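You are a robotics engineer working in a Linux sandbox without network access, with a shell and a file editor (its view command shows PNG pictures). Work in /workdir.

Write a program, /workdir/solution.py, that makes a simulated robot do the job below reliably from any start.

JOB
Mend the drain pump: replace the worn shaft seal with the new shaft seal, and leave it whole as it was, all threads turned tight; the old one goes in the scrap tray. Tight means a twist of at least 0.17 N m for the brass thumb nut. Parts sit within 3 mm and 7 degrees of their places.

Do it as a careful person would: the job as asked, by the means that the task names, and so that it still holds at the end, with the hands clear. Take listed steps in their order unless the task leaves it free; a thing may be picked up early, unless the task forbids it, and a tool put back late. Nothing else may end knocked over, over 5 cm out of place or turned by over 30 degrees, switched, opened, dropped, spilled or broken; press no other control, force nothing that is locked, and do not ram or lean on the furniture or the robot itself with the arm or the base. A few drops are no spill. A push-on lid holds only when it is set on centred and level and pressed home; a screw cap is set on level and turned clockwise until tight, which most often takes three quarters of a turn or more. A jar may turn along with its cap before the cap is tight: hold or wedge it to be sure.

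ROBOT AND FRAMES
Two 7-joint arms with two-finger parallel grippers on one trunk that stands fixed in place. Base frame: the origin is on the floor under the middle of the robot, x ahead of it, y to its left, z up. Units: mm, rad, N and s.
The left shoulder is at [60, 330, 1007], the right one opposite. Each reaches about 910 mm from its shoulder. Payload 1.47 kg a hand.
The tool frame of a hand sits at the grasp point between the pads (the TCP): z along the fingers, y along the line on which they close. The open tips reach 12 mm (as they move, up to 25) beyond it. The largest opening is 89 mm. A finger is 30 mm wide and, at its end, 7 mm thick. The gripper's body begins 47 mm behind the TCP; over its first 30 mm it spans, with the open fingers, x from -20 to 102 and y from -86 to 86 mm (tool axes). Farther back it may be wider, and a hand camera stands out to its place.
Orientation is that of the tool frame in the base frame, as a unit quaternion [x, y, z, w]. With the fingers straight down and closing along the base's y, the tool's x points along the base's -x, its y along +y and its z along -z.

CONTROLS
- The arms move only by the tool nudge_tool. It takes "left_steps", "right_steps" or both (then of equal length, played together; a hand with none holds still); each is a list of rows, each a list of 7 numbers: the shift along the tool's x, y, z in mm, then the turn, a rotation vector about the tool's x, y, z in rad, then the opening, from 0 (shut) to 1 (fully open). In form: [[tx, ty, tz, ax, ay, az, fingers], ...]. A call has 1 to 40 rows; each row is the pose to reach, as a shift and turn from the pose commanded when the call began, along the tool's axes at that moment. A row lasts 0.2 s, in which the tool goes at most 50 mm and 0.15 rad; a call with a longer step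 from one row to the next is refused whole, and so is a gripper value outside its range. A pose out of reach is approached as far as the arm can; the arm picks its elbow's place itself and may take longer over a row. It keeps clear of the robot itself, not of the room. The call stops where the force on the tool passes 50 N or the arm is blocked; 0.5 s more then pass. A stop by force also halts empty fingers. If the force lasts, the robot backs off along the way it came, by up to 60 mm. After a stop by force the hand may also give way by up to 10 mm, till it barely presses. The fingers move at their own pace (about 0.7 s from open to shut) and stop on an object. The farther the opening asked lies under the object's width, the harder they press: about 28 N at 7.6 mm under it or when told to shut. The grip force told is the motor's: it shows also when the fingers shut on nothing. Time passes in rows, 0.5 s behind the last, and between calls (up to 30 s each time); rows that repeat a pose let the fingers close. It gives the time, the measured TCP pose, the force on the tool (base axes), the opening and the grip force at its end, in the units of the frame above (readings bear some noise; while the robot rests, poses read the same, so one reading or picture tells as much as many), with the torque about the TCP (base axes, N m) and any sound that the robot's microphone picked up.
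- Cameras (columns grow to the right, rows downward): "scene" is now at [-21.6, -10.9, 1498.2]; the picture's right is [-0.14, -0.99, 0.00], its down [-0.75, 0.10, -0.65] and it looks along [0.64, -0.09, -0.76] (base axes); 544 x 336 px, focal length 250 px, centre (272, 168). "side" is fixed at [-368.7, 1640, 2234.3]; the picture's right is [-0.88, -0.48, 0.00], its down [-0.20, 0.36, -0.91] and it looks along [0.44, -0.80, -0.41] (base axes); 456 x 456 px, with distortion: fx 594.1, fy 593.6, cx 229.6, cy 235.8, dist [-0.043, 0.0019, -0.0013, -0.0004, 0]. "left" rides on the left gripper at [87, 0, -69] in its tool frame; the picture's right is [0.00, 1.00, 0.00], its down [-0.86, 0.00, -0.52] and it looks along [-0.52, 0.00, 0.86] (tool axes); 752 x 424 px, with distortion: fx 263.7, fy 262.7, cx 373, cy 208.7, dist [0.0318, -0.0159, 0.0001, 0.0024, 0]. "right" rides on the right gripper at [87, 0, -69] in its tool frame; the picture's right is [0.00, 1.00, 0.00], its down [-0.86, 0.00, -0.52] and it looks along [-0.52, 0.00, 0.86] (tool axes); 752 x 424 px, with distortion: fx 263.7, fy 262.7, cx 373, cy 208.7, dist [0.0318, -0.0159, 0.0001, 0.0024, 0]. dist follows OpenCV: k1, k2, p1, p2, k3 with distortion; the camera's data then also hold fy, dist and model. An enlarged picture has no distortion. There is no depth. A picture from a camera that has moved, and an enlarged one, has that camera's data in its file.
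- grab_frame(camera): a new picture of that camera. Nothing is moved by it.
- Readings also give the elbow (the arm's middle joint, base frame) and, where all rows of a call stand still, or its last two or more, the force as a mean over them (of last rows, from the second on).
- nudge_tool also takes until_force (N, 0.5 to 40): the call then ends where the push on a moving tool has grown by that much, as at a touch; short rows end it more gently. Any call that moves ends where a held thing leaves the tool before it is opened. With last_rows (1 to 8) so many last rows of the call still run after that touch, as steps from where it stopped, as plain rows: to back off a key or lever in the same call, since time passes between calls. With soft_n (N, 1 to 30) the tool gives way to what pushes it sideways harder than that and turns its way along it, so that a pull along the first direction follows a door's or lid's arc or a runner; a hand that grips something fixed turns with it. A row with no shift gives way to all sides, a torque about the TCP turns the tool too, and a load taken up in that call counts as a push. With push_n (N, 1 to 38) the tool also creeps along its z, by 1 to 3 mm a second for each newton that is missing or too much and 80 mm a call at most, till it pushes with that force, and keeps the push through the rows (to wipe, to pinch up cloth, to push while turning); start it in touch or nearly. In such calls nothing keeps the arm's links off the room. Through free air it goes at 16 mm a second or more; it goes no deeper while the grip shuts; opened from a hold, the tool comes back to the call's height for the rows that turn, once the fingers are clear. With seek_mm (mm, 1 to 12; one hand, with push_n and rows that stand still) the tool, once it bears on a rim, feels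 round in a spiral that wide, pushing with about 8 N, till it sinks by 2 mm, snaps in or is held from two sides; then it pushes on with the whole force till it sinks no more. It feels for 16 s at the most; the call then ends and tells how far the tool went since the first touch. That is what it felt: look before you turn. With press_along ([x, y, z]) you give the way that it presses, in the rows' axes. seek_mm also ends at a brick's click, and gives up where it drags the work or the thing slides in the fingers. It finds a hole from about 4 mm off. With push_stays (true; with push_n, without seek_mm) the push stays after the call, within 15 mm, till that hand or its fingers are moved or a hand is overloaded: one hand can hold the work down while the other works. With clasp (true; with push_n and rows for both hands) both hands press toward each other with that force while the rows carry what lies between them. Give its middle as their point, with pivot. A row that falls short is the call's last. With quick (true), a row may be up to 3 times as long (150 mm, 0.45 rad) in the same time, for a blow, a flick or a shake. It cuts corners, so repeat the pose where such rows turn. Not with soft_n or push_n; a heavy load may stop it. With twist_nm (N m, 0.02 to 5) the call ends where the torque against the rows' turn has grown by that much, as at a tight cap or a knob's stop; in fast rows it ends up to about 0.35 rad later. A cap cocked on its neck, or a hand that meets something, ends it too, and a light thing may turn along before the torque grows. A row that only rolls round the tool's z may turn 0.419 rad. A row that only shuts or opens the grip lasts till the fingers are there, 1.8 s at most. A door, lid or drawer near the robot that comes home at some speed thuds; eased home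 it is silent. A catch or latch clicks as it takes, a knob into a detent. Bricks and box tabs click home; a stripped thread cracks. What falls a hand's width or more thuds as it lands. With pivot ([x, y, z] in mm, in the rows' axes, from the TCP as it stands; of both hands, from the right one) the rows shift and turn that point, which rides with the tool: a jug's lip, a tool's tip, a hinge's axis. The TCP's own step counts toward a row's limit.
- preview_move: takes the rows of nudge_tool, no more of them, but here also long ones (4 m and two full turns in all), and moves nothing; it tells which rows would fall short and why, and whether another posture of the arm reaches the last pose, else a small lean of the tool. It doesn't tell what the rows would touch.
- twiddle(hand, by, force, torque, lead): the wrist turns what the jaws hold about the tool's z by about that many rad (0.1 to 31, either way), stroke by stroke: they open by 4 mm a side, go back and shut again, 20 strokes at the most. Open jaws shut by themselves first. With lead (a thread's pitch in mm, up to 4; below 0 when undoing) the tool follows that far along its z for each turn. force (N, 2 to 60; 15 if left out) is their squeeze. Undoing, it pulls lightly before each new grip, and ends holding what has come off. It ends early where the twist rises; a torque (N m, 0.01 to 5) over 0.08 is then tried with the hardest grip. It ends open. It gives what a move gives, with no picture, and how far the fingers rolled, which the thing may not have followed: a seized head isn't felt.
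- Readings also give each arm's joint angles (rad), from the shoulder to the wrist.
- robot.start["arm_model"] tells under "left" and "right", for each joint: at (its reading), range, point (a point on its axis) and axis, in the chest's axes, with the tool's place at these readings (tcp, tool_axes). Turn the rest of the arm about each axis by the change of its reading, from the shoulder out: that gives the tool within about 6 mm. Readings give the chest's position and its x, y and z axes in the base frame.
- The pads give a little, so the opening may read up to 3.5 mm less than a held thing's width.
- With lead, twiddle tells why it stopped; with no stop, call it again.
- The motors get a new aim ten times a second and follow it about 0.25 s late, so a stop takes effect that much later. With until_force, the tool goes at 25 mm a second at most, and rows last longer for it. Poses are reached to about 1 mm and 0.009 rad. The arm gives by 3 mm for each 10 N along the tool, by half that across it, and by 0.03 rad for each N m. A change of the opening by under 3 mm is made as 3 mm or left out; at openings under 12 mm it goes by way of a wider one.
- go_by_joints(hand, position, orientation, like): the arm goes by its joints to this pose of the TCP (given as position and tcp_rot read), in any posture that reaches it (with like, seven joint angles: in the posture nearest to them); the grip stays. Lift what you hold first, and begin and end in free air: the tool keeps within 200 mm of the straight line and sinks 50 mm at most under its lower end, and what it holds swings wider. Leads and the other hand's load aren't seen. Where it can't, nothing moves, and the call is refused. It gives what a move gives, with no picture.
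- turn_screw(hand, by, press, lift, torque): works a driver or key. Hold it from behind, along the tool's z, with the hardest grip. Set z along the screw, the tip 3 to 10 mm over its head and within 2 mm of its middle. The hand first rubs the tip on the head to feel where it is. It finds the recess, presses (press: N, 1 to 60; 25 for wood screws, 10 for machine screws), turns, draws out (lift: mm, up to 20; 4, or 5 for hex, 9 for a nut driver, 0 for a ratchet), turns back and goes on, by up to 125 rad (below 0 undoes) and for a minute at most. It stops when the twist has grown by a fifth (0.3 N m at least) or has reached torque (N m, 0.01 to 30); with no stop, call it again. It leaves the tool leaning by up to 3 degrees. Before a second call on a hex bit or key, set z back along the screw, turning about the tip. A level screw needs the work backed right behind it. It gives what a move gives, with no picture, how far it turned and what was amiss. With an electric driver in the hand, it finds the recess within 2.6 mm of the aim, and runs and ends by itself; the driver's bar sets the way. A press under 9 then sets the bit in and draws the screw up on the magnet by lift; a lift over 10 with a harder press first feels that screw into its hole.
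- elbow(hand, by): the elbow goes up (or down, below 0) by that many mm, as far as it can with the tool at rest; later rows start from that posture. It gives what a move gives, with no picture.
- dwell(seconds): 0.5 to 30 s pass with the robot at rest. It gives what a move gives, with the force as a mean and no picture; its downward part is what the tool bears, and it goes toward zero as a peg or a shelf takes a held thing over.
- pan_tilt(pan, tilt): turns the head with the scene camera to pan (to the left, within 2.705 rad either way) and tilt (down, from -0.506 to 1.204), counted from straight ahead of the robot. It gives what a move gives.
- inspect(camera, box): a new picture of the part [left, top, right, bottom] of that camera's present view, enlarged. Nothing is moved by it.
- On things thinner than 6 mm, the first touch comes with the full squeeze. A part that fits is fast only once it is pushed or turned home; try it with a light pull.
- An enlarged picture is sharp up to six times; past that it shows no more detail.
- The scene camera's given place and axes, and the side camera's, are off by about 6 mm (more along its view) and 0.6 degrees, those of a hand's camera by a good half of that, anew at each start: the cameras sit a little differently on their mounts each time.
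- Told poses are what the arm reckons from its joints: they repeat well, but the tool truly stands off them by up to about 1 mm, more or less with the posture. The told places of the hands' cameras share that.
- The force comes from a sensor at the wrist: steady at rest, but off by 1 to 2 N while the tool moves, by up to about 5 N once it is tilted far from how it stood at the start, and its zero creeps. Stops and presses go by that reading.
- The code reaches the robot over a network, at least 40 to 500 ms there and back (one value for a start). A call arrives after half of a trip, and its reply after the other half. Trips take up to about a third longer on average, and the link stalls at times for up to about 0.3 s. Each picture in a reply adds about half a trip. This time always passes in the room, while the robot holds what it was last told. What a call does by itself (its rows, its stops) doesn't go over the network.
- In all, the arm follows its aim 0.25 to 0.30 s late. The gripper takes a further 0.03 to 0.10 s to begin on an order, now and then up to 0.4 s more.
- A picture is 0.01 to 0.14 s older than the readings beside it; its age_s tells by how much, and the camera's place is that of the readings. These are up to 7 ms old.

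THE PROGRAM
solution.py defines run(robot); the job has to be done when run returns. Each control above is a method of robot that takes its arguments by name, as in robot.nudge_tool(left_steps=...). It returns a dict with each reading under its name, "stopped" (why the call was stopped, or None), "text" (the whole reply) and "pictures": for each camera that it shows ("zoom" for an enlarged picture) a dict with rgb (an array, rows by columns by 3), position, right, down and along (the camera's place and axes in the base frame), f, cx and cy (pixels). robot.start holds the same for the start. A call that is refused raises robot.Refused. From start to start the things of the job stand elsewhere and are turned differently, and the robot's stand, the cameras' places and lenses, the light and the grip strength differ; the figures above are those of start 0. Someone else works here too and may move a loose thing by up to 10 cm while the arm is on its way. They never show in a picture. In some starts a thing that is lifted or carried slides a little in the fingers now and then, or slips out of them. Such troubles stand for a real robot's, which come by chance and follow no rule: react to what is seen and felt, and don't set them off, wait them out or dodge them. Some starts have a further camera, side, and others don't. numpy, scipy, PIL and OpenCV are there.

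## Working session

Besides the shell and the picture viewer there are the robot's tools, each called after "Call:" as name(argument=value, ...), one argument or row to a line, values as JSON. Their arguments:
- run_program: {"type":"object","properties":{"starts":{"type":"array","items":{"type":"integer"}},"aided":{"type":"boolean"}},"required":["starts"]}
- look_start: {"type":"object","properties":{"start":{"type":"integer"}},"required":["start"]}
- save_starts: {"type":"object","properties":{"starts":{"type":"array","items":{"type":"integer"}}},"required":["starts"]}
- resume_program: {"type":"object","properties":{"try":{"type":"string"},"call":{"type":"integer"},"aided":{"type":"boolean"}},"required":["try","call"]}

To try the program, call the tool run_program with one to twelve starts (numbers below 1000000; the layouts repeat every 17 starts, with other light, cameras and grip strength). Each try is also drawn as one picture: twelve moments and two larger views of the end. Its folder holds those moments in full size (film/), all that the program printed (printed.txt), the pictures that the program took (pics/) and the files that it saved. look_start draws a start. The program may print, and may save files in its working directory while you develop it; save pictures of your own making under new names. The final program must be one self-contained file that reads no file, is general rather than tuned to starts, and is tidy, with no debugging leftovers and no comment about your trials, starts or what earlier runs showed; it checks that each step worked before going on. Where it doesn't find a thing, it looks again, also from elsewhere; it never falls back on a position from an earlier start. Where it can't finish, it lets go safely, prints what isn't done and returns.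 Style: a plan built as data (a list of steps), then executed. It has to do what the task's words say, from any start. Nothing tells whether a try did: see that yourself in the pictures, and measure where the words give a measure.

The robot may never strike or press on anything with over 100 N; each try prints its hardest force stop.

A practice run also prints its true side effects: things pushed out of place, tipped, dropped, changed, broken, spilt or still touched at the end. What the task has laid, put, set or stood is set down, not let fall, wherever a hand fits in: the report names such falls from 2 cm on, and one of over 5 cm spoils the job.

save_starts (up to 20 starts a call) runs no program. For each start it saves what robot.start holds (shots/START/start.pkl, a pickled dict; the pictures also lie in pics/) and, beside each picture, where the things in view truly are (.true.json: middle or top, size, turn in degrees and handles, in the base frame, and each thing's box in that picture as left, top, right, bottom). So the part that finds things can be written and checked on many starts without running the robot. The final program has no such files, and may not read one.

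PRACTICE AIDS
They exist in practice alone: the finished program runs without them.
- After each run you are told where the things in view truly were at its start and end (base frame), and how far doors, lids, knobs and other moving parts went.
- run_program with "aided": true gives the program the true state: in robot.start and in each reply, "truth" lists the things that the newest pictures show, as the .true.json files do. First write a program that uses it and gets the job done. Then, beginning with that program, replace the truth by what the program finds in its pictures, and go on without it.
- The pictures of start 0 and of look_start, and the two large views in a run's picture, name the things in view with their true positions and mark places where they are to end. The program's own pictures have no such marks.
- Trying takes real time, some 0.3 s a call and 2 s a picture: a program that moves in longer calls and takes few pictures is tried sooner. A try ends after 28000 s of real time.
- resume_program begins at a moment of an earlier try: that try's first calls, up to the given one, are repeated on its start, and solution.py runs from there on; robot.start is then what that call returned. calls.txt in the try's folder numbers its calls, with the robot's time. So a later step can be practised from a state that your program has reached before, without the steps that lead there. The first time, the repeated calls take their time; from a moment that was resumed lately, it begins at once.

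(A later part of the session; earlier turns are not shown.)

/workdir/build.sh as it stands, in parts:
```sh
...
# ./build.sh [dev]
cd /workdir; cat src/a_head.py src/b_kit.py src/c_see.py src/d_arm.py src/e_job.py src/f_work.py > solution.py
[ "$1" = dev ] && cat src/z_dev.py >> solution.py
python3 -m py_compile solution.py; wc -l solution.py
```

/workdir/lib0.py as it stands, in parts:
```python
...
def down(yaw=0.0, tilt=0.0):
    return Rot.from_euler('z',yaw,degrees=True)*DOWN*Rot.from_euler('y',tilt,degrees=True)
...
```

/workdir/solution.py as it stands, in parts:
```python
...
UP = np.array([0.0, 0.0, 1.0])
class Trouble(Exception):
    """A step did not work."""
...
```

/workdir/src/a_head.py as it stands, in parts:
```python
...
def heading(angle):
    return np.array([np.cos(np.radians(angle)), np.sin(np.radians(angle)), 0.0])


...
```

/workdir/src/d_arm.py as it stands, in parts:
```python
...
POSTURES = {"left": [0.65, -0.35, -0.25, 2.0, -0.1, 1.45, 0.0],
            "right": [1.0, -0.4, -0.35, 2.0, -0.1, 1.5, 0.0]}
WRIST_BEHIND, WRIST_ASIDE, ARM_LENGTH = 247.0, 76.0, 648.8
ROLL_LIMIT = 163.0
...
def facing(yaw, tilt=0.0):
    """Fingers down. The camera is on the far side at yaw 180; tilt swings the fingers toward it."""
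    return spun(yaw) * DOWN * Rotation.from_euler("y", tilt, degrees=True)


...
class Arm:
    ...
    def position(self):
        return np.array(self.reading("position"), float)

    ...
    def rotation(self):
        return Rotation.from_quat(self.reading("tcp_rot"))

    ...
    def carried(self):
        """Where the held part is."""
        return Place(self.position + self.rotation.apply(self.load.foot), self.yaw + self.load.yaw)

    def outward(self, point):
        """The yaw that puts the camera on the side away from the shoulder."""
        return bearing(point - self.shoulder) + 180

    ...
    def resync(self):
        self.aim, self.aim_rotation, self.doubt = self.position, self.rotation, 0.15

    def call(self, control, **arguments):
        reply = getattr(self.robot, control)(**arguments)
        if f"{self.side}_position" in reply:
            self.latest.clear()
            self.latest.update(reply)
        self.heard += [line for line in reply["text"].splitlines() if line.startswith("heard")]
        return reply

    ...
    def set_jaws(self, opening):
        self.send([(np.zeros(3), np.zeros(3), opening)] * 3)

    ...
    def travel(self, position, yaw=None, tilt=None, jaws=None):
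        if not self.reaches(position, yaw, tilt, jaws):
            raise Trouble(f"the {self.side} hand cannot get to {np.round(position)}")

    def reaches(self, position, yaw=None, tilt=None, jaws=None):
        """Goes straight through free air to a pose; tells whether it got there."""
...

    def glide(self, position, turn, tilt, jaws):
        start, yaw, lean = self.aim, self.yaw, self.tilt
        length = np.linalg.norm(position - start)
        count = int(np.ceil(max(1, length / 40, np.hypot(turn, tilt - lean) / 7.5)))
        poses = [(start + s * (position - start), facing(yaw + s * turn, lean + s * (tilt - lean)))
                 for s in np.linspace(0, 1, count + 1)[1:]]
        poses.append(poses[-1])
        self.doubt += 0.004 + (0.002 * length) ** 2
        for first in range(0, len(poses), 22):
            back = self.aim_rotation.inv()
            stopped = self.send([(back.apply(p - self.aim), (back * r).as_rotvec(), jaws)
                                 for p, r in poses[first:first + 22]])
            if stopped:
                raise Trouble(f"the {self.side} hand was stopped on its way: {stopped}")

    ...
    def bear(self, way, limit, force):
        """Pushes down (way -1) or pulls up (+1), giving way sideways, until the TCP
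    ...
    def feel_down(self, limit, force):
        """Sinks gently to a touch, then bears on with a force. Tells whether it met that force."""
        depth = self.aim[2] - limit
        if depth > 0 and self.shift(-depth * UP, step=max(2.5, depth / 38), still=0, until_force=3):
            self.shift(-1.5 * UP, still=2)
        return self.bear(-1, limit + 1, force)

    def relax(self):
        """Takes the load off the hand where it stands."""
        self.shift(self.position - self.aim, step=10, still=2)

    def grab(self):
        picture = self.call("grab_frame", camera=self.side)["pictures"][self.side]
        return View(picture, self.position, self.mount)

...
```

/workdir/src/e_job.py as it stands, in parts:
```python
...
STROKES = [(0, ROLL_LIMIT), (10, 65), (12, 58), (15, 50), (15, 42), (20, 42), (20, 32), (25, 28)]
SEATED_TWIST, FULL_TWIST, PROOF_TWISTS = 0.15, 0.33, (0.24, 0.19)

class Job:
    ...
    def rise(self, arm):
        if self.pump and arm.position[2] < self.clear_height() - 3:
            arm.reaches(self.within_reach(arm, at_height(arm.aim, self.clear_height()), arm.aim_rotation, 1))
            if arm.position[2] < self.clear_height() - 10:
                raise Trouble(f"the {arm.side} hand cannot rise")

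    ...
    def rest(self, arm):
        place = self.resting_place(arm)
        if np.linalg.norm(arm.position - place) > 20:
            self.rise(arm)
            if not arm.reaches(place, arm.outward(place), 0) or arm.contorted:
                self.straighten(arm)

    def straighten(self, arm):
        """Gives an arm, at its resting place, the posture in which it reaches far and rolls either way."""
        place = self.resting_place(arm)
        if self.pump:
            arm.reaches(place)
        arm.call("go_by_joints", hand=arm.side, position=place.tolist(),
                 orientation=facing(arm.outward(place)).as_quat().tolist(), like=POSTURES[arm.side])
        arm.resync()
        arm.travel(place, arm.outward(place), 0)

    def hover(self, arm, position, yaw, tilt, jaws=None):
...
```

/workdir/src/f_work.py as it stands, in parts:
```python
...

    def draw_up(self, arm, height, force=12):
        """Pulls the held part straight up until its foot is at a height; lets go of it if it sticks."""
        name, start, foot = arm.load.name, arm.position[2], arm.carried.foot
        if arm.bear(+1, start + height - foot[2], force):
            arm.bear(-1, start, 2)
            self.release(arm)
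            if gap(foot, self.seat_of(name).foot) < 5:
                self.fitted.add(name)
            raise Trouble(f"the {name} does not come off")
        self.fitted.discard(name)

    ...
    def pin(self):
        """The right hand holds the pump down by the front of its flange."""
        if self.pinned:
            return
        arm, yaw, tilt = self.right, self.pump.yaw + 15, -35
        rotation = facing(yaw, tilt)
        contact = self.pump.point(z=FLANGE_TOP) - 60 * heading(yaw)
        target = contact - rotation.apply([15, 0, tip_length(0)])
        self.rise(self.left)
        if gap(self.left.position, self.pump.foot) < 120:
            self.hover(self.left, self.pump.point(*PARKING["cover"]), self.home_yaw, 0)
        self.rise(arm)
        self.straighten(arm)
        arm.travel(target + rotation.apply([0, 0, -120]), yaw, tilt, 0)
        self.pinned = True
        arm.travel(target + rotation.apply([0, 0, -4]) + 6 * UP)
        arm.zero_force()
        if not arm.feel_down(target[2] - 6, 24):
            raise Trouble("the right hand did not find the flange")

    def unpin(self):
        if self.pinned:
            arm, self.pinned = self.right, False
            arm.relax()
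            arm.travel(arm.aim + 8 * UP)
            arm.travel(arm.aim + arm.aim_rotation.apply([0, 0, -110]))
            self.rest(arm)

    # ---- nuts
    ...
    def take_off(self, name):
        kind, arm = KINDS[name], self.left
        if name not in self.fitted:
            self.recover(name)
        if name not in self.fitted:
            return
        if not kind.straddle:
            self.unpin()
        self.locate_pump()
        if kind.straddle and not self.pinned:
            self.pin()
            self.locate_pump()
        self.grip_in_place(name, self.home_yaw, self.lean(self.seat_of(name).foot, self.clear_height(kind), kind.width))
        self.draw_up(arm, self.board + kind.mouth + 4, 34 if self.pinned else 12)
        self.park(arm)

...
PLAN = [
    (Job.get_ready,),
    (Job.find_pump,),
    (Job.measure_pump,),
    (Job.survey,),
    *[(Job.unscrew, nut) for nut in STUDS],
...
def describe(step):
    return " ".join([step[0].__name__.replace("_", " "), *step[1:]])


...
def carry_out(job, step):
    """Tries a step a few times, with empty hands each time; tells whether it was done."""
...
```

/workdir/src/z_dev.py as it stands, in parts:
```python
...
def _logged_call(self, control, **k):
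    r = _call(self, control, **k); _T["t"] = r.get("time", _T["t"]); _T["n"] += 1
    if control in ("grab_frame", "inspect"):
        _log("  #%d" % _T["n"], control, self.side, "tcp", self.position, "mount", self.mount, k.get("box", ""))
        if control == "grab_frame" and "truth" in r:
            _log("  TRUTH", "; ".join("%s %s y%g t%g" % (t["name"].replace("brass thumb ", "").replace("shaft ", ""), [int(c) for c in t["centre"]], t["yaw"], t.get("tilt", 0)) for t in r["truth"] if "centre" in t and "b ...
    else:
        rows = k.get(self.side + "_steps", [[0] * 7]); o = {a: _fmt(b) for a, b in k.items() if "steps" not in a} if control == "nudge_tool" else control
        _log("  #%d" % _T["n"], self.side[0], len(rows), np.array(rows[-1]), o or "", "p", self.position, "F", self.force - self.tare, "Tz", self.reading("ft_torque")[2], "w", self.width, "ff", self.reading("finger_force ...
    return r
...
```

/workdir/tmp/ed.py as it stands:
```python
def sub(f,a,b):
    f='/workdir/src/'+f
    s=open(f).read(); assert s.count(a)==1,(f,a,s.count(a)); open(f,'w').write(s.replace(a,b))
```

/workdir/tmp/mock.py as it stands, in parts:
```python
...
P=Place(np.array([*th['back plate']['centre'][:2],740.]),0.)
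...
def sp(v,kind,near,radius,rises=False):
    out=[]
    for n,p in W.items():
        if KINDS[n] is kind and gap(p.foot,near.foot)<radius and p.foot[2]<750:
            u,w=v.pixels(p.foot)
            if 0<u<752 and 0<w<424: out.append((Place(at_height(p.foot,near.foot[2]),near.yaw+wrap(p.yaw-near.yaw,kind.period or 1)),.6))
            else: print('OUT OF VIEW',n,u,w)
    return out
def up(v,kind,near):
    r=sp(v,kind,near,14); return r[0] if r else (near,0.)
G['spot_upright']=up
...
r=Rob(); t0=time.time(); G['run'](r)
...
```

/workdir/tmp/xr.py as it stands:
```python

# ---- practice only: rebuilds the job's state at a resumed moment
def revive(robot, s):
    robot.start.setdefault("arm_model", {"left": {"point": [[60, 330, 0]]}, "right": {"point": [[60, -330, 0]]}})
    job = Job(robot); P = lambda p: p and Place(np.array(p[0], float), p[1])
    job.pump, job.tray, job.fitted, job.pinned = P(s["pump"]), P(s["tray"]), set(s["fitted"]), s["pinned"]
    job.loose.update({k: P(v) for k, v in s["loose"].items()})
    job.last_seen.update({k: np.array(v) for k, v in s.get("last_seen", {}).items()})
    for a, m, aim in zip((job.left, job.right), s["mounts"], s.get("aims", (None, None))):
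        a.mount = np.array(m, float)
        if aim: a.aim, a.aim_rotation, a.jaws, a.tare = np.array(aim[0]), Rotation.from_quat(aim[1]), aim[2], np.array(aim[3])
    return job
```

Call:
resume_program(
  try="023_start24",
  call=327,
  aided=true,
)

```text
start 24: the program ran to its end; ended at 590 s after 30 calls; force stops 0; side effects: pump base is still touched; pump impeller is still touched; picture: runs/025_start24/film.png
truly, at the start (base frame, mm): new shaft seal middle [546.0, -116.0, 748.0], turned -10.0 degrees; back plate middle [715.0, 130.0, 798.0], turned -90.0 degrees; pump cover middle [711.0, 130.0, 824.0], turned -90.0 degrees; brass thumb nut middle [770.0, 130.0, 840.0], turned -90.0 degrees; brass thumb nut middle [692.0, 180.0, 840.0], turned -90.0 degrees; brass thumb nut middle [692.0, 80.0, 840.0], turned -90.0 degrees; scrap tray top [667.0, -80.0, 744.0], turned -103.0 degrees; pump kit board middle [670.0, 130.0, 735.0], turned -90.0 degrees; pump motor middle [715.0, 130.0, 792.0], turned -90.0 degrees
truly, at the end (base frame, mm): new shaft seal middle [546.0, -116.0, 748.0], turned -10.0 degrees; back plate middle [716.0, 132.0, 798.0], turned -89.0 degrees; impeller middle [715.0, 131.0, 850.0], turned -90.0 degrees; pump cover middle [741.0, 365.0, 770.0], turned -90.0 degrees; impeller cap middle [637.0, 401.0, 746.0], turned -90.0 degrees; brass thumb nut middle [541.0, 385.0, 748.0], turned -40.0 degrees; brass thumb nut middle [542.0, 326.0, 748.0], turned -121.0 degrees; scrap tray top [667.0, -80.0, 744.0], turned -103.0 degrees; pump kit board middle [670.0, 130.0, 735.0], turned -90.0 degrees; pump motor middle [716.0, 132.0, 792.0], turned -89.0 degrees; scrap tray middle [667.0, -80.0, 752.0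], turned -103.0 degrees; leaflet middle [980.0, 107.0, 863.0], turned -93.0 degrees
 [653.9 114.3 816.6] [0.6, -0.2, 0.6] [('pump motor', [716.0, 130.0, 792.0], 0), ('impeller', [716.0, 130.0, 818.0], 0)]
[716.5 131.6 833.4] [  2.27  -0.21 -17.14] [-0.03, -0.05, 0.03] R [654.  114.4 816.6] [0.5, -0.2, 0.9] [('pump motor', [715.0, 130.0, 792.0], 0), ('impeller', [715.0, 131.0, 818.0], 0)]
[716.9 131.6 833.7] [ -0.62   0.25 -20.26] [-0.01, 0.01, 0.01] R [654.3 114.4 816.6] [1.3, 0.1, 1.0] [('pump motor', [716.0, 130.0, 792.0], 0), ('impeller', [716.0, 130.0, 819.0], 0)]
[717.1 131.4 836.1] [ -1.13   0.39 -20.3 ] [-0.04, 0.0, 0.01] R [654.2 114.4 816.6] [1.4, 0.1, 1.3] [('pump motor', [716.0, 130.0, 792.0], 0), ('impeller', [716.0, 130.0, 821.0], 0)]
[716.4 132.  838.7] [ -0.16   0.41 -20.18] [-0.01, 0.0, 0.01] R [654.  114.5 816.6] [1.0, 0.1, 1.4] [('pump motor', [716.0, 131.0, 792.0], 0), ('impeller', [715.0, 131.0, 823.0], 0)]
[716.8 131.9 840.2] [ -0.76   0.25 -20.4 ] [-0.01, 0.03, 0.01] R [654.2 114.4 816.6] [1.2, 0.1, 1.4] [('pump motor', [716.0, 131.0, 792.0], 0), ('impeller', [716.0, 131.0, 825.0], 0)]
[716.2 131.8 842.3] [  0.71   0.93 -20.35] [0.03, 0.0, 0.01] R [653.9 114.4 816.7] [0.6, -0.2, 1.5] [('pump motor', [715.0, 131.0, 792.0], 0), ('impeller', [715.0, 131.0, 827.0], 0)]
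[716.5 132.3 843.8] [ -0.33  -0.31 -20.31] [-0.02, 0.05, 0.01] R [654.1 114.6 816.6] [1.1, 0.4, 1.3] [('pump motor', [716.0, 131.0, 792.0], 0), ('impeller', [715.0, 131.0, 829.0], 0)]
[716.  132.3 846.5] [  0.21   0.65 -20.35] [0.02, 0.02, 0.01] R [654.  114.4 816.7] [0.5, -0.1, 1.5] [('pump motor', [715.0, 131.0, 792.0], 0), ('impeller', [715.0, 131.0, 831.0], 0)]
[716.5 132.3 847.5] [ -0.64   0.21 -20.22] [-0.03, 0.0, 0.0] R [654.2 114.3 816.6] [1.4, -0.1, 1.3] [('pump motor', [716.0, 131.0, 792.0], 0), ('impeller', [715.0, 131.0, 832.0], 0)]
[716.3 132.4 850.5] [ -0.1    0.54 -20.17] [0.04, 0.01, 0.01] R [654.1 114.4 816.7] [1.3, 0.0, 1.2] [('pump motor', [716.0, 131.0, 792.0], 0), ('impeller', [715.0, 131.0, 835.0], 0)]
[716.1 132.5 851.9] [  0.1   -0.19 -20.17] [-0.03, 0.01, 0.0] R [654.3 114.7 816.6] [0.7, -0.2, 2.8] [('pump motor', [716.0, 132.0, 792.0], 0), ('impeller', [715.0, 132.0, 837.0], 0)]
[716.1 132.6 863.2] [-0.24  0.21 -1.16] [0.0, 0.0, 0.0] R [654.1 114.5 816.6] [1.2, 0.4, 2.6] [('pump motor', [716.0, 132.0, 792.0], 0), ('impeller', [715.0, 131.0, 848.0], 0)]
[716.4 132.4 865.1] [-0.25  0.21 -0.26] [-0.02, 0.03, 0.01] R [654.1 114.5 816.6] [1.1, 0.4, 2.7] [('pump motor', [716.0, 132.0, 792.0], 0), ('impeller', [715.0, 131.0, 850.0], 0)]
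```

```bash
cd /workdir/tmp && cat > p42.py <<'E'
from ed import sub
sub('d_arm.py','''    def grab(self):''','''    def move_elbow(self, by):
        self.relax()
        self.call("elbow", hand=self.side, by=by)
        self.resync()

    def grab(self):''')
sub('f_work.py','''    def draw_up(self, arm, height, force=12):
        """Pulls the held part straight up until its foot is at a height; lets go of it if it sticks."""
        name, start, foot = arm.load.name, arm.position[2], arm.carried.foot
        if arm.bear(+1, start + height - foot[2], force):
''','''    def pull(self, arm, limit):
        """Pulls up to a height, hard if the pump is held down; tells whether the hand was held up.
        Far out, the shoulder is strong enough only with the elbow swung down."""
        if not self.pinned:
            return arm.bear(+1, limit, LIGHT_PULL)
        self.press_on_flange()
        held_up = arm.bear(+1, limit, HARD_PULL)
        if held_up:
            arm.move_elbow(-60)
            self.press_on_flange()
            held_up = arm.bear(+1, limit, HARD_PULL)
            arm.move_elbow(60)
        return held_up

    def draw_up(self, arm, height):
        """Pulls the held part straight up until its foot is at a height; lets go of it if it sticks."""
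        name, start, foot = arm.load.name, arm.position[2], arm.carried.foot
        if self.pull(arm, start + height - foot[2]):
''')
sub('f_work.py','self.board + kind.mouth + 4, 34 if self.pinned else 12)','self.board + kind.mouth + 4)')
sub('e_job.py','''SEATED_TWIST,''','''LIGHT_PULL, HARD_PULL, HOLD_DOWN = 12.0, 29.0, 26.0
SEATED_TWIST,''')
sub('f_work.py','''        if not arm.feel_down(target[2] - 6, 24):
            raise Trouble("the right hand did not find the flange")

    def unpin(self):
        if self.pinned:
            arm, self.pinned = self.right, False
            arm.relax()
            arm.travel(arm.aim + 8 * UP)
            arm.travel(arm.aim + arm.aim_rotation.apply([0, 0, -110]))
            self.rest(arm)
''','''        if not arm.feel_down(target[2] - 6, 3):
            raise Trouble("the right hand did not find the flange")

    def press_on_flange(self):
        if not self.right.bear(-1, self.right.position[2] - 6, HOLD_DOWN):
            raise Trouble("the right hand is off the flange")

    def unpin(self):
        if self.pinned:
            arm, self.pinned = self.right, False
            arm.bear(+1, arm.position[2] + 4, LIGHT_PULL)
            arm.resync()
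            arm.reaches(arm.aim + arm.aim_rotation.apply([0, 0, -110]))
            self.rest(arm)
''')
sub('z_dev.py','''"roll %.0f" % self.roll,''','''"RF %.0f" % r["right_contact_force"][2], "roll %.0f" % self.roll,''')
E
python3 p42.py; python3 - <<'E'
s=open('/workdir/tmp/mock.py').read()
s=s.replace("    r=sp(v,kind,near,14); return r[0] if r else (near,0.)","    if near.foot[2]>P.foot[2]+40: return near,.8\n    r=sp(v,kind,near,14); return r[0] if r else (near,0.)")
open('/workdir/tmp/mock.py','w').write(s)
E
cat > xe.py <<'E'
S = dict(pump=([716.36,131.59,740.1],0.18), tray=([667.5,-80.4,740.1],77), fitted=["cap","impeller","back plate","worn seal"], pinned=False,
  loose={"left nut":([540.1,265.4,740.1],0),"right nut":([540.6,326.3,740.1],0),"far nut":([541,386,740.1],0),"cover":([745.6,366.7,740.1],0),"new seal":([546.9,-115,740.1],0)}, mounts=[[-2.47,-3.39,-0.19,0.08,0.09,0.06],[0]*6])
def run(robot):
    job = revive(robot, S)
    for step in PLAN[8:12]: print(describe(step), carry_out(job, step))
E
cd ..; ./build.sh dev; python3 tmp/mock.py 0 | tail -2; cat tmp/xr.py tmp/xe.py >> solution.py
```

```text
1705 solution.py
The pump is mended.
0 sim 1477 s nudges 798 calls 905 cpu 3 off: {} worn-tray [-0. -0.  4.]
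```

Call:
resume_program(
  try="023_start24",
  call=278,
  aided=true,
)

```text
start 24: the program ran to its end; ended at 762 s after 186 calls; force stops 0; side effects: none; picture: runs/026_start24/film.png
truly, at the start (base frame, mm): new shaft seal middle [546.0, -116.0, 748.0], turned -10.0 degrees; back plate middle [715.0, 130.0, 798.0], turned -90.0 degrees; pump cover middle [711.0, 130.0, 824.0], turned -90.0 degrees; brass thumb nut middle [770.0, 130.0, 840.0], turned -90.0 degrees; brass thumb nut middle [692.0, 180.0, 840.0], turned -90.0 degrees; brass thumb nut middle [692.0, 80.0, 840.0], turned -90.0 degrees; scrap tray top [667.0, -80.0, 744.0], turned -103.0 degrees; pump kit board middle [670.0, 130.0, 735.0], turned -90.0 degrees; pump motor middle [715.0, 130.0, 792.0], turned -90.0 degrees
truly, at the end (base frame, mm): new shaft seal middle [546.0, -116.0, 748.0], turned -10.0 degrees; back plate middle [666.0, 271.0, 750.0], turned -89.0 degrees; impeller middle [607.0, 335.0, 750.0], turned -90.0 degrees; pump cover middle [741.0, 366.0, 770.0], turned -90.0 degrees; impeller cap middle [637.0, 400.0, 746.0], turned -90.0 degrees; brass thumb nut middle [541.0, 385.0, 748.0], turned -40.0 degrees; brass thumb nut middle [540.0, 265.0, 748.0], turned -137.0 degrees; brass thumb nut middle [542.0, 326.0, 748.0], turned -121.0 degrees; worn shaft seal middle [581.0, -2.0, 748.0], turned -90.0 degrees; scrap tray top [668.0, -80.0, 744.0], turned -103.0 degrees; scrap tray middle [668.0, -80.0, 752.0], turned -103.0 degrees; pump kit board middle [671.0, 130.0, 735.0], turned -90.0 degrees; pump motor middle [716.0, 131.0, 792.0], turned -90.0 degrees; leaflet middle [980.0, 107.0, 863.0], turned -93.0 degrees
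take off cap True
take off impeller True
take off back plate True
take off worn seal True
```

```bash
cd /workdir && grep -E "STEP| #[0-9]+ [lr] |pin" runs/026_start24/log.txt | sed -E 's/ Tz.*RF/ RF/; s/ [0-9]+ \[[^]]*\]//; s/stopped in row.*hand\)://' | cut -c9-135 | sed -n '14,46p;58,112p'
```

```text
  #14 r  p [654.7 114.5 816.4] F [-0.25  0.12  2.  ] RF 2 roll 109 q [ 175  -78 -105   82 -109   62] 
  #15 r  p [654.7 114.5 816.4] F [-0.31 -0.27  3.84] RF 4 roll 109 q [ 175  -78 -105   82 -109   62] 
  #16 l  p [700.5 131.3 924.2] F [0.2 0.2 0.2] RF 4 roll 15 q [21 45 -7 60  5 76] 
  #19 l  p [715.8 131.7 891. ] F [ 0.2  0.1 -0.1] RF 4 roll 15 q [20 50 -7 56  5 74] 
  #20 l  p [716.1 131.7 874.2] F [-0.2  0.3 -0.1] RF 4 roll 15 q [20 51 -7 57  5 72] 
  #21 l  p [716.1 131.8 874.2] F [-0.03  0.16  0.09] RF 4 roll 15 q [20 51 -7 57  5 72] 
  #22 l {'until_force': '6'} p [716.1 131.9 855.2] F [-0.07 -0.16  0.41] RF 4 roll 15 q [20 51 -6 59  6 69] 
  #23 l  p [716.1 131.5 855.4] F [ 0.48 -0.95  0.24] RF 4 roll 15 q [20 51 -6 59  6 69] 
  #24 r  p [654.6 114.5 816.4] F [-2.41 -2.67  9.89] RF 10 roll 109 q [ 175  -78 -105   82 -109   62] 
  #25 r  p [654.5 114.4 816.4] F [-1.24 -1.69 13.87] RF 14 roll 109 q [ 175  -78 -105   82 -110   62] 
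  #26 r  p [654.3 114.3 816.4] F [-1.34 -2.8  19.49] RF 20 roll 108 q [ 175  -77 -105   83 -110   62] 
  #27 r  p [654.3 114.3 816.3] F [-2.21 -3.05 24.08] RF 24 roll 108 q [ 175  -77 -105   83 -110   61] 
  #28 r  p [654.2 114.2 816.3] F [-0.13 -1.05 25.66] RF 26 roll 108 q [ 175  -77 -105   83 -111   61] 
  #29 l  p [716.1 131.5 855.4] F [ 0.05  0.24 -5.92] RF 26 roll 15 q [20 52 -6 59  5 70] 
  #30 l  p [716.5 130.3 863.2] F [ 0.05  0.02 -0.78] RF 26 roll 15 q [21 52 -7 58  5 71]  heard: pop
  #31 l  p [717.1 130.6 867.9] F [ 0.18 -0.16  0.11] RF 26 roll 15 q [20 52 -7 57  5 72] 
  #32 l  p [717.1 130.9 872.6] F [ 0.11 -0.11  0.03] RF 26 roll 15 q [20 51 -7 56  5 72] 
  #33 l  p [717.  131.4 880.8] F [0.43 0.14 0.11] RF 26 roll 15 q [20 51 -7 56  5 74] 
  #34 l  p [681.8 249.5 881.6] F [ 0.23  0.04 -0.29] RF 26 roll 5 q [14 35 -8 82  5 63] 
  #35 l  p [681.1 248.9 808.7] F [ 0.43 -0.66  0.01] RF 25 roll 4 q [13 41 -7 86  6 54] 
  #36 l  p [644.  372.7 809.7] F [0.43 0.24 0.31] RF 26 roll -9 q [  5  33 -11  99   8  49] 
  #37 l  p [643.4 372.5 776.8] F [ 0.03 -0.06 -0.19] RF 26 roll -10 q [  5  36 -10 100   9  45] 
  #38 l  p [635.2 400.9 778. ] F [ 0.13  0.14 -0.09] RF 25 roll -13 q [  3  35 -11 101   9  44] 
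  #39 l  p [635.5 400.3 778. ] F [ 0.24 -0.08  0.08] RF 26 roll -13 q [  3  35 -11 101   9  44] 
  #40 l {'until_force': '3'} p [635.5 400.4 767.1] F [ 0.09 -0.18 -0.07] RF 1 roll -13 q [  2  36 -10 101   9  43]  the force o
  #41 l  p [635.7 400.4 767.1] F [-1.46 -0.25  3.69] RF 0 roll -13 q [  2  37 -10 101   9  43] 
  #42 l  p [636.8 400.8 766.9] F [-0.32 -0.1   1.  ] RF 0 roll -13 q [  2  37 -10 101   9  43] 
  #43 l  p [636.  400.5 767.1] F [-0.08 -0.06  0.25] RF 0 roll -13 q [  2  36 -10 101   9  43] 
  #44 l  p [635.8 400.7 891.9] F [-0.01 -0.28 -0.07] RF 0 roll -11 q [  3  25 -12  96   6  59] 
STEP take off impeller call 44
  #45 l  p [701.2 131.1 923.9] F [-0.01  0.02 -0.17] RF 0 roll 16 q [20 45 -5 59  4 76] 
  #48 l  p [716.3 131.6 890.9] F [-0.01 -0.18  0.23] RF 2 roll 15 q [19 50 -5 55  4 75] 
  #49 l  p [716.  131.4 857.7] F [-0.11 -0.18  0.33] RF 2 roll 15 q [19 51 -5 59  4 70] 
  #61 l  p [716.2 131.2 833.1] F [ -1.79   0.46 -17.91] RF 26 roll 15 q [19 54 -5 58  4 70] 
  #62 l  p [716.1 131.3 833.6] F [  2.84  -0.52 -18.64] RF 26 roll 15 q [19 54 -5 57  4 70] 
  #63 l  p [716.  131.5 835.4] F [ -0.1   -0.61 -19.81] RF 26 roll 15 q [19 55 -5 56  4 71] 
  #64 l  p [716.  131.5 835.5] F [  2.8   -2.14 -20.71] RF 26 roll 15 q [19 55 -5 56  4 71] 
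  #65 l  p [716.2 131.5 835.6] F [  2.09  -1.2  -20.21] RF 2 roll 15 q [19 55 -5 55  4 72]  the arm was blocked; the commanded 
  #66 l  p [716.2 131.5 835.6] F [-3.59  0.45 -6.22] RF 1 roll 15 q [19 55 -5 55  4 72] 
  #67 l elbow p [716.3 131.5 835.5] F [-3.77 -2.22 -5.08] RF 0 roll 38 q [ -9  73  69  51 -63  88] 
  #68 r  p [654.2 114.5 816.2] F [-1.84 -2.07  6.31] RF 7 roll 106 q [ 174  -77 -106   84 -112   60] 
  #69 r  p [654.1 114.4 816.2] F [-2.89 -2.57 11.06] RF 11 roll 105 q [ 174  -77 -106   85 -112   60] 
  #70 r  p [654.  114.4 816.2] F [-3.   -3.69 16.75] RF 17 roll 105 q [ 174  -77 -106   85 -113   59] 
  #71 r  p [653.9 114.3 816.2] F [-2.05 -2.79 20.66] RF 21 roll 105 q [ 174  -77 -106   85 -113   59] 
  #72 r  p [653.8 114.2 816.1] F [-0.74 -1.79 24.65] RF 25 roll 104 q [ 174  -77 -106   85 -114   59] 
  #73 r  p [653.7 114.2 816.1] F [-0.86 -2.02 25.88] RF 26 roll 104 q [ 174  -77 -106   85 -114   59] 
  #74 l  p [716.4 131.7 835.5] F [  1.59  -2.8  -11.6 ] RF 26 roll 38 q [ -9  73  69  51 -63  88] 
  #75 l  p [716.4 131.7 835.6] F [  3.19  -2.25 -18.21] RF 26 roll 37 q [ -9  73  69  51 -63  88] 
  #76 l  p [716.4 131.3 839. ] F [  0.28   2.14 -20.29] RF 26 roll 37 q [ -8  72  69  50 -62  89] 
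  #77 l  p [716.6 131.1 843.4] F [ -1.07   2.13 -20.73] RF 26 roll 37 q [ -8  72  69  49 -62  89] 
  #78 l  p [716.4 131.  847.5] F [  2.74  -0.26 -21.69] RF 26 roll 37 q [ -8  72  69  49 -62  89] 
  #79 l  p [717.3 130.7 861.2] F [-0.08  0.14 -1.75] RF 26 roll 36 q [ -7  71  69  47 -61  90] 
  #80 l  p [717.2 130.8 866.1] F [ 0.12 -0.06 -0.34] RF 26 roll 36 q [ -7  71  69  47 -61  91] 
  #81 l  p [716.5 131.7 865.4] F [ 0.18 -0.12 -0.3 ] RF 25 roll 36 q [ -8  70  69  48 -61  91] 
  #82 l elbow p [716.7 131.5 865.3] F [ 0.13  0.08 -0.88] RF 25 roll 23 q [  8  56  20  51 -17  78] 
  #83 l  p [716.9 131.4 878.2] F [ 0.43  0.28 -0.08] RF 26 roll 23 q [  8  56  20  50 -16  79] 
  #84 l  p [658.4 240.4 877.8] F [ 0.23 -0.12 -0.18] RF 25 roll 16 q [ -8  34  21  87 -12  63] 
  #85 l  p [658.1 240.6 808.9] F [-0.17  0.18 -0.18] RF 25 roll 17 q [ -7  39  20  90 -14  55] 
  #86 l  p [641.9 271.4 809.3] F [ 0.03 -0.22 -0.28] RF 26 roll 14 q [-10  36  19  96 -14  53] 
  #87 l  p [641.1 270.6 773.5] F [ 0.03  0.08 -0.28] RF 26 roll 15 q [-10  39  18  97 -15  49] 
  #88 l  p [605.8 336.4 774. ] F [ 0.43  0.08 -0.18] RF 26 roll 9 q [-17  32  18 107 -14  44] 
  #89 l  p [606.1 335.9 774. ] F [ 0.28 -0.14 -0.21] RF 26 roll 9 q [-17  33  18 107 -14  44] 
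  #90 l {'until_force': '3'} p [606.1 336.  764.5] F [-0.25  0.52  0.13] RF 0 roll 9 q [-16  34  17 108 -14  43]  the force on 
  #91 l  p [607.4 336.1 764.6] F [-0.17  0.28  2.04] RF 1 roll 9 q [-16  34  17 107 -14  43] 
  #92 l  p [607.1 336.1 764.6] F [-0.05  0.37  1.09] RF 0 roll 9 q [-16  34  17 107 -14  43] 
  #93 l  p [607.1 336.2 764.6] F [-0.3   0.37  0.15] RF 1 roll 9 q [-16  34  17 107 -14  43] 
  #94 l  p [606.4 335.5 891.3] F [-0.25  0.22 -0.27] RF 1 roll 5 q [-18  21  20 103  -8  59] 
STEP take off back plate call 94
> unpin 
  #95 r  p [653.4 114.2 820.2] F [-0.28  0.03  0.03] RF 0 roll 104 q [ 173  -76 -106   86 -113   59] 
  #96 r  p [587.   93.2 905. ] F [-0.19 -0.1   0.06] RF 0 roll 100 q [ 164  -64  -98  102 -105   66] 
  #97 r  p [ 463.5 -287.2 1009. ] F [-2.09 -0.1   0.06] RF 0 roll -12 q [105 -52 -68 113 -46 100] 
  #98 r  p [ 430.4 -390.4 1037.1] F [-1.49 -0.2  -0.04] RF 0 roll -41 q [ 77 -56 -56 122 -44  96] 
  #99 l  p [701.5 131.5 924. ] F [-0.25  0.12  0.33] RF -0 roll 24 q [  7  47  19  58 -14  78] 
  #102 l  p [716.6 132.2 891.4] F [-0.45  0.22  0.03] RF -0 roll 23 q [  7  52  19  55 -15  76] 
  #103 l  p [716.2 132.6 839.5] F [-0.25  0.22  0.33] RF -0 roll 24 q [  7  53  18  60 -16  69] 
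  #104 l  p [716.5 131.6 839.3] F [-0.28  0.19  0.25] RF -0 roll 24 q [  7  54  18  60 -16  69] 
  #105 l {'until_force': '6'} p [716.7 131.7 820.7] F [-0.07 -0.07  0.08] RF -0 roll 24 q [  7  55  18  61 -16  67] 
  #106 l  p [716.6 131.8 820.7] F [-0.01  0.01  0.01] RF -0 roll 24 q [  7  54  18  61 -15  66] 
  #107 l  p [716.7 131.8 824.5] F [ 0.02 -0.13 -0.59] RF -0 roll 24 q [  7  54  18  61 -15  67] 
  #108 l  p [716.4 131.7 829.3] F [ 0.01 -0.04 -0.72] RF -0 roll 24 q [  7  54  18  61 -15  67] 
  #109 l  p [716.5 131.8 833.9] F [-0.08 -0.13 -0.54] RF -0 roll 23 q [  7  54  18  61 -15  68] 
  #110 l  p [716.4 131.9 838.4] F [ 0.06  0.   -0.8 ] RF -0 roll 23 q [  7  53  18  61 -15  68] 
  #111 l  p [716.3 132.2 843. ] F [-0.01  0.04 -0.75] RF -0 roll 23 q [  7  53  18  60 -15  69] 
  #112 l  p [716.3 131.4 847.4] F [ 0.04  0.   -0.66] RF -0 roll 23 q [  7  53  18  60 -15  69] 
  #113 l  p [716.7 131.3 852.1] F [-0.04 -0.04 -0.7 ] RF 0 roll 23 q [  7  53  18  59 -15  70] 
  #114 l  p [716.6 131.5 856.2] F [ 0.08  0.07 -0.9 ] RF 0 roll 23 q [  7  52  18  59 -15  70] 
  #115 l  p [716.5 131.2 886.7] F [-0.37 -0.07 -0.62] RF -0 roll 23 q [  8  52  18  56 -14  75] 
```

```bash
cd /workdir && grep -A9 "> pin" runs/026_start24/log.txt | grep " r " | sed -E 's/ F .*roll/ roll/' | cut -c9-165; for s in 18 19 20 21 22 23 24 25 26 27 28; do echo -n "$s: "; grep -A6 "> pin" runs/023_start$s/log.txt | grep -E " r [0-9]+ \[.*-0.24 +-0.58" | sed -E 's/.* p (\[[^]]*\]).*roll (.*) q (\[.*\]).*/\1 \2 \3/' | tr '\n' ' '; echo; done; grep -h -A6 "> pin" runs/017_start*/log.txt | grep -E " r " | sed -E 's/ F .*roll/ roll/' | cut -c9-150 | head -8; grep -n -A16 "def pin" src_v1/f_work.py | head -24
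```

```text
  #5 r 2 [ 0.49 -0.08  0.4   0.    0.    0.    0.47]  p [ 429.6 -390.4 1037.4] roll -12 q [ 29 -25 -32 125 -13  76] 
  #6 r 1 [0 0 0 0 0 0 0] go_by_joints p [ 429.8 -390.3 1037.5] roll -14 q [ 35 -26 -36 125 -16  77] 
  #7 r 2 [ 0.39 -0.07  0.5   0.   -0.   -0.    0.47]  p [ 430.9 -390.  1036.3] roll -14 q [ 35 -26 -36 125 -15  77] 
  #8 r 7 [ 0.    0.    0.   -0.   -0.   -2.78  0.47]  p [ 430.9 -391.1 1036.6] roll 125 q [ 70 -48 -56 123 -38  89] 
  #9 r 15 [103.85 501.82 121.14  -0.24  -0.58  -0.76   0.  ]  p [588.4  97.6 916.1] roll 105 q [ 173  -45 -117   98  -81   50] 
  #10 r 2 [-0.24 -1.11  1.63  0.   -0.    0.    0.  ]  p [589.7  96.4 915.2] roll 105 q [ 173  -45 -117   98  -81   49] 
  #11 r 4 [ -3.43   0.16 111.28  -0.     0.     0.     0.  ]  p [654.6 114.6 825.4] roll 110 q [ 175  -76 -105   82 -107   62] 
  #12 r 3 [0. 0. 0. 0. 0. 0. 0.]  p [654.4 114.6 826.2] roll 110 q [ 175  -76 -105   82 -107   62] 
  #131 r 2 [-0.19 -0.06  0.09  0.   -0.    0.    0.  ]  p [ 430.5 -390.3 1037. ] roll -41 q [ 77 -56 -56 122 -44  96] 
  #132 r 1 [0 0 0 0 0 0 0] go_by_joints p [ 430.4 -390.1 1036.8] roll -14 q [ 35 -26 -36 125 -15  77] 
  #133 r 2 [-0.17  0.23 -0.2  -0.    0.    0.    0.  ]  p [ 430.3 -390.3 1037.2] roll -14 q [ 35 -26 -36 125 -15  77] 
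  #134 r 7 [ 0.    0.    0.   -0.   -0.   -2.78  0.  ]  p [ 430.2 -390.4 1037.4] roll 125 q [ 70 -48 -56 123 -38  90] 
  #135 r 15 [103.46 502.83 122.77  -0.24  -0.58  -0.76   0.  ]  p [590.5  97.6 913.1] roll 105 q [ 174  -45 -118   98  -81   50] 
  #136 r 2 [-0.77  0.15 -1.67 -0.01 -0.   -0.    0.  ]  p [590.5  97.1 915.4] roll 105 q [ 173  -45 -117   98  -81   49] 
  #137 r 4 [ -3.04   0.06 111.25   0.    -0.    -0.     0.  ]  p [653.8 114.8 826.4] roll 109 q [ 175  -76 -105   82 -107   62] 
  #138 r 3 [0. 0. 0. 0. 0. 0. 0.]  p [653.8 114.7 826.3] roll 109 q [ 175  -76 -105   82 -107   62] 
18: [590.   93.2 914.3] 105 [ 173  -45 -117   98  -82   50] [588.3  95.3 914.1] 107 [ 165  -77  -86   99 -109   80] 
19: [538.9 -52.5 914.7] 142 [ 81   8 -51 135 -23   7] [538.6 -52.9 914.2] 103 [131 -51 -88 128 -94  54] 
20: [488.8 145.5 914.3] 131 [ 92  27 -44 111 -10  21] [488.7 145.2 911.1] 135 [ 95  29 -47 112  -4  20] 
21: [492.   96.1 913.2] 131 [ 94  22 -49 120 -14  17] [490.7  95.7 914.9] 92 [162 -50 -96 114 -92  64] 
22: [538.5  97.  914.4] 126 [ 65  21 -23 112 -27  19] [539.7  95.  914.2] 99 [ 171  -39 -115  107  -81   48] 
23: [489.5 -55.1 914.3] 113 [ 94  -4 -64 140 -57  14] [489.4 -54.3 914.3] 99 [125 -49 -82 136 -93  55] 
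24: [590.2  97.3 914.2] 157 [ 78  34 -41 104  11  19] [578.1  98.8 914. ] 111 [ 172  -43 -118  101  -79   45] [576.9  99.7 915.9] 112 [ 163  -73  -89  102 -105   73] 
25: [539.5  95.4 915.1] 149 [ 88  28 -47 114   4  17] [541.2  94.7 914.3] 149 [ 89  29 -48 113   5  17] 
26: [589.8  47.3 915.6] 105 [157 -59 -97 106 -96  62] 
27: [537.7  95.1 914.3] 148 [ 89  28 -48 114   4  17] [538.7  96.1 915.1] 99 [ 171  -38 -115  107  -80   48] 
28: [541.2 146.7 915.4] 147 [ 88  36 -46 103   9  23] [540.1 146.3 912.6] 147 [ 88  36 -46 103   8  22] 
  #234 r 7 [ 0.    0.    0.   -0.   -0.   -2.78  0.47]  p [ 430.6 -390.7 1035.6] roll 125 
  #235 r 12 [105.21 389.19 121.63  -0.24  -0.58  -0.76   0.  ]  p [534.9  -1.4 913.7] roll 104 
  #236 r 4 [ -4.24   0.12 110.37  -0.    -0.     0.     0.  ]  p [598.7  15.7 825.6] roll 96 
  #237 r 3 [0. 0. 0. 0. 0. 0. 0.]  p [598.6  15.7 825.9] roll 96 
  #238 r 7 [ 8.71 -0.04 12.49  0.    0.    0.    0.  ] {'until_force': '3'} p [598.6  16.  815.7] roll 95 stopped in row 6 (right hand): the f
  #239 r 3 [ 0.86 -0.    1.23  0.    0.    0.    0.  ]  p [598.7  16.  815.8] roll 95 
  #266 r 7 [ 0.    0.    0.   -0.   -0.   -2.78  0.  ]  p [ 430.1 -390.4 1036.4] roll 112 
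  #267 r 12 [101.06 389.55 122.47  -0.24  -0.58  -0.76   0.  ]  p [536.6  -2.  914. ] roll 101 
122:    def pin(self):
123-        """The right hand holds the pump down by the front of its flange."""
124-        if self.pinned:
125-            return
126-        arm, yaw, tilt = self.right, self.pump.yaw + 15, -35
127-        rotation = facing(yaw, tilt)
128-        contact = self.pump.point(z=FLANGE_TOP) - 60 * heading(yaw)
129-        target = contact - rotation.apply([15, 0, tip_length(0)])
130-        self.rise(self.left)
131-        if gap(self.left.position, self.pump.foot) < 120:
132-            self.hover(self.left, self.pump.point(*PARKING["cover"]), self.home_yaw, 0)
133-        self.rise(arm)
134-        arm.travel(target + rotation.apply([0, 0, -120]), yaw, tilt, 0)
135-        self.pinned = True
136-        arm.travel(target + rotation.apply([0, 0, -4]) + 6 * UP)
137-        arm.zero_force()
138-        if not arm.feel_down(target[2] - 6, 24):
```

```bash
cd /workdir/tmp && cat > p43.py <<'E'
from ed import sub
sub('d_arm.py','''WRIST_BEHIND,''','''HOLDING_POSTURE = [1.3, 0.5, -0.6, 1.9, 0.0, 0.35, -2.6]   # the right arm's, when it holds the pump down
WRIST_BEHIND,''')
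sub('d_arm.py','''    def glide(self,''','''    def repose(self, position, yaw, tilt, posture):
        """Goes by the joints to a pose, in the posture nearest to a given one."""
        self.call("go_by_joints", hand=self.side, position=position.tolist(),
                  orientation=facing(yaw, tilt).as_quat().tolist(), like=posture)
        self.resync()
        self.travel(position, yaw, tilt)

    def glide(self,''')
sub('e_job.py','''        arm.call("go_by_joints", hand=arm.side, position=place.tolist(),
                 orientation=facing(arm.outward(place)).as_quat().tolist(), like=POSTURES[arm.side])
        arm.resync()
        arm.travel(place, arm.outward(place), 0)
''','''        arm.repose(place, arm.outward(place), 0, POSTURES[arm.side])
''')
sub('f_work.py','''        self.rise(arm)
        self.straighten(arm)
        arm.travel(target + rotation.apply([0, 0, -120]), yaw, tilt, 0)
''','''        self.rest(arm)
        arm.set_jaws(0)
        arm.repose(target + rotation.apply([0, 0, -140]), yaw, tilt, HOLDING_POSTURE)
''')
sub('f_work.py','''arm.aim_rotation.apply([0, 0, -110]))''','''arm.aim_rotation.apply([0, 0, -110]) + 100 * heading(self.pump.yaw - 90))''')
E
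python3 p43.py; cd ..; n=$(grep -n "STEP tighten left" runs/023_start20/log.txt | cut -d: -f1); sed -n "$((n+8)),$((n+32))p" runs/023_start20/log.txt | grep " #" | sed -E 's/ q \[.*\]//; s/stopped in row.*hand\)://; s/ F \[[^]]*\]//' | cut -c9-150; grep -A3 "STEP finish" runs/023_start20/log.txt | head -2 | cut -c1-80;  for s in 19 20 21 22 23 24 26 28; do echo -n "$s: "; awk '/STEP tighten/{printf " |"} /STEP tighten/{t=1} t&&/twist_nm/{match($0,/Tz [-0-9.]+/); printf " %s%s", substr($0,RSTART+3,RLENGTH-3), (/torque grew/?"s":"")}' runs/023_start$s/log.txt; echo; done
```

```text
  #804 l 3 [ -7.56 -49.89  32.78   0.    -0.     0.19   0.38]  p [593.1 230.8 891.6] Tz 0.01 w 33.6 ff 0.1 roll -7 
  #805 l 2 [ 0.09  0.12 10.03  0.    0.    0.    0.38]  p [593.5 230.5 881.3] Tz 0.0 w 33.6 ff 0.1 roll -7 
  #806 l 3 [0.   0.   0.   0.   0.   0.   0.38]  p [593.5 230.4 881.4] Tz 0.0 w 33.6 ff 0.1 roll -7 
  #807 l 6 [-0.05  0.05 21.45  0.    0.    0.    0.38] {'until_force': '6'} p [593.1 230.5 860. ] Tz 0.01 w 33.6 ff 0.0 roll -8 
  #808 l 3 [0. 0. 0. 0. 0. 0. 0.]  p [593.2 230.4 860.1] Tz -0.18 w 23.9 ff 27.8 roll -8 
  #809 l 2 [ 0.    0.    0.   -0.   -0.   -0.    0.38]  p [593.2 230.4 860.1] Tz 0.01 w 34.4 ff 0.1 roll -8 
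  #810 l 4 [ 0.    0.    0.   -0.   -0.   -0.98  0.14]  p [593.2 230.4 860. ] Tz 0.13 w 24.4 ff 27.6 roll 44 
  #811 l 3 [0. 0. 0. 0. 0. 0. 0.]  p [593.2 230.4 860. ] Tz 0.02 w 24.4 ff 28.3 roll 44 
  #812 l 37 [0.   0.   0.   0.   0.   1.68 0.  ] {'twist_nm': '0.31'} p [593.1 230.6 858.7] Tz 0.26 w 24.8 ff 28.2 roll -45 
  #813 l 2 [ 0.02 -0.01  0.02 -0.   -0.    0.    0.38]  p [593.3 230.  860. ] Tz 0.0 w 33.6 ff 0.1 roll -45 
  #814 l 6 [ 0.    0.    0.   -0.   -0.   -1.63  0.14]  p [593.  230.4 859.9] Tz 0.14 w 24.4 ff 28.0 roll 43 
  #815 l 3 [0. 0. 0. 0. 0. 0. 0.]  p [593.  230.4 859.9] Tz 0.06 w 24.4 ff 28.5 roll 43 
  #816 l 37 [0.   0.   0.   0.   0.   1.68 0.  ] {'twist_nm': '0.27'} p [593.5 230.6 858.7] Tz -0.1 w 24.4 ff 27.9 roll 15  the torque grew by
  #817 l 2 [-0.25  0.19 -1.3  -0.    0.    0.    0.38]  p [593.5 230.3 860.1] Tz 0.0 w 34.4 ff 0.1 roll 15 
  #818 l 3 [ 0.    0.    0.   -0.   -0.   -0.57  0.14]  p [593.1 230.3 860.3] Tz 0.17 w 24.4 ff 28.1 roll 46 
  #819 l 3 [0. 0. 0. 0. 0. 0. 0.]  p [593.1 230.3 860.3] Tz 0.12 w 24.4 ff 28.0 roll 46 
  #820 l 37 [0.   0.   0.   0.   0.   1.68 0.  ] {'twist_nm': '0.23'} p [593.3 230.6 860.3] Tz -0.04 w 24.4 ff 28.1 roll 44  the torque grew b
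  #821 l 2 [-0.17  0.18  0.3   0.    0.   -0.    0.38]  p [593.3 230.6 860.3] Tz 0.0 w 34.4 ff 0.1 roll 44 
  #822 l 3 [0.   0.   0.   0.   0.   0.77 0.14]  p [593.6 230.3 860.3] Tz -0.06 w 24.8 ff 27.7 roll 3 
  #823 l 3 [0.   0.   0.   0.   0.   0.   0.38]  p [593.6 230.3 860.3] Tz 0.0 w 34.0 ff 0.0 roll 3 
  #824 l 2 [ -0.02   0.05 -31.33   0.    -0.    -0.     0.38]  p [593.3 230.6 891.2] Tz 0.0 w 34.0 ff 0.1 roll 4 
 1324.5 STEP finish call 864
 1324.5 > locate_pump 
19:  | 0.21 -0.14s -0.15s | -0.2s -0.01s | -0.12s 0.14 -0.02s
20:  | 0.26 -0.1s -0.04s | -0.09s -0.08s | -0.17s -0.15s
21:  | -0.14s -0.14s | -0.09s -0.21s | -0.16s -0.25s
22:  | -0.14s 0.09s | -0.15s -0.21s | -0.02s -0.09s
23:  | -0.18s -0.16s | -0.17s -0.04s | -0.13s -0.19s
24:  | -0.2s -0.19s | -0.26s -0.2s | -0.19s 0.31 0.3 0.23 -0.16s
26:  | -0.15s 0.18 -0.19s | -0.14s -0.16s | 0.21 -0.29s 0.14 -0.17s
28:  | -0.15s -0.08s | -0.21s -0.24s | -0.26s 0.34 -0.14s
```

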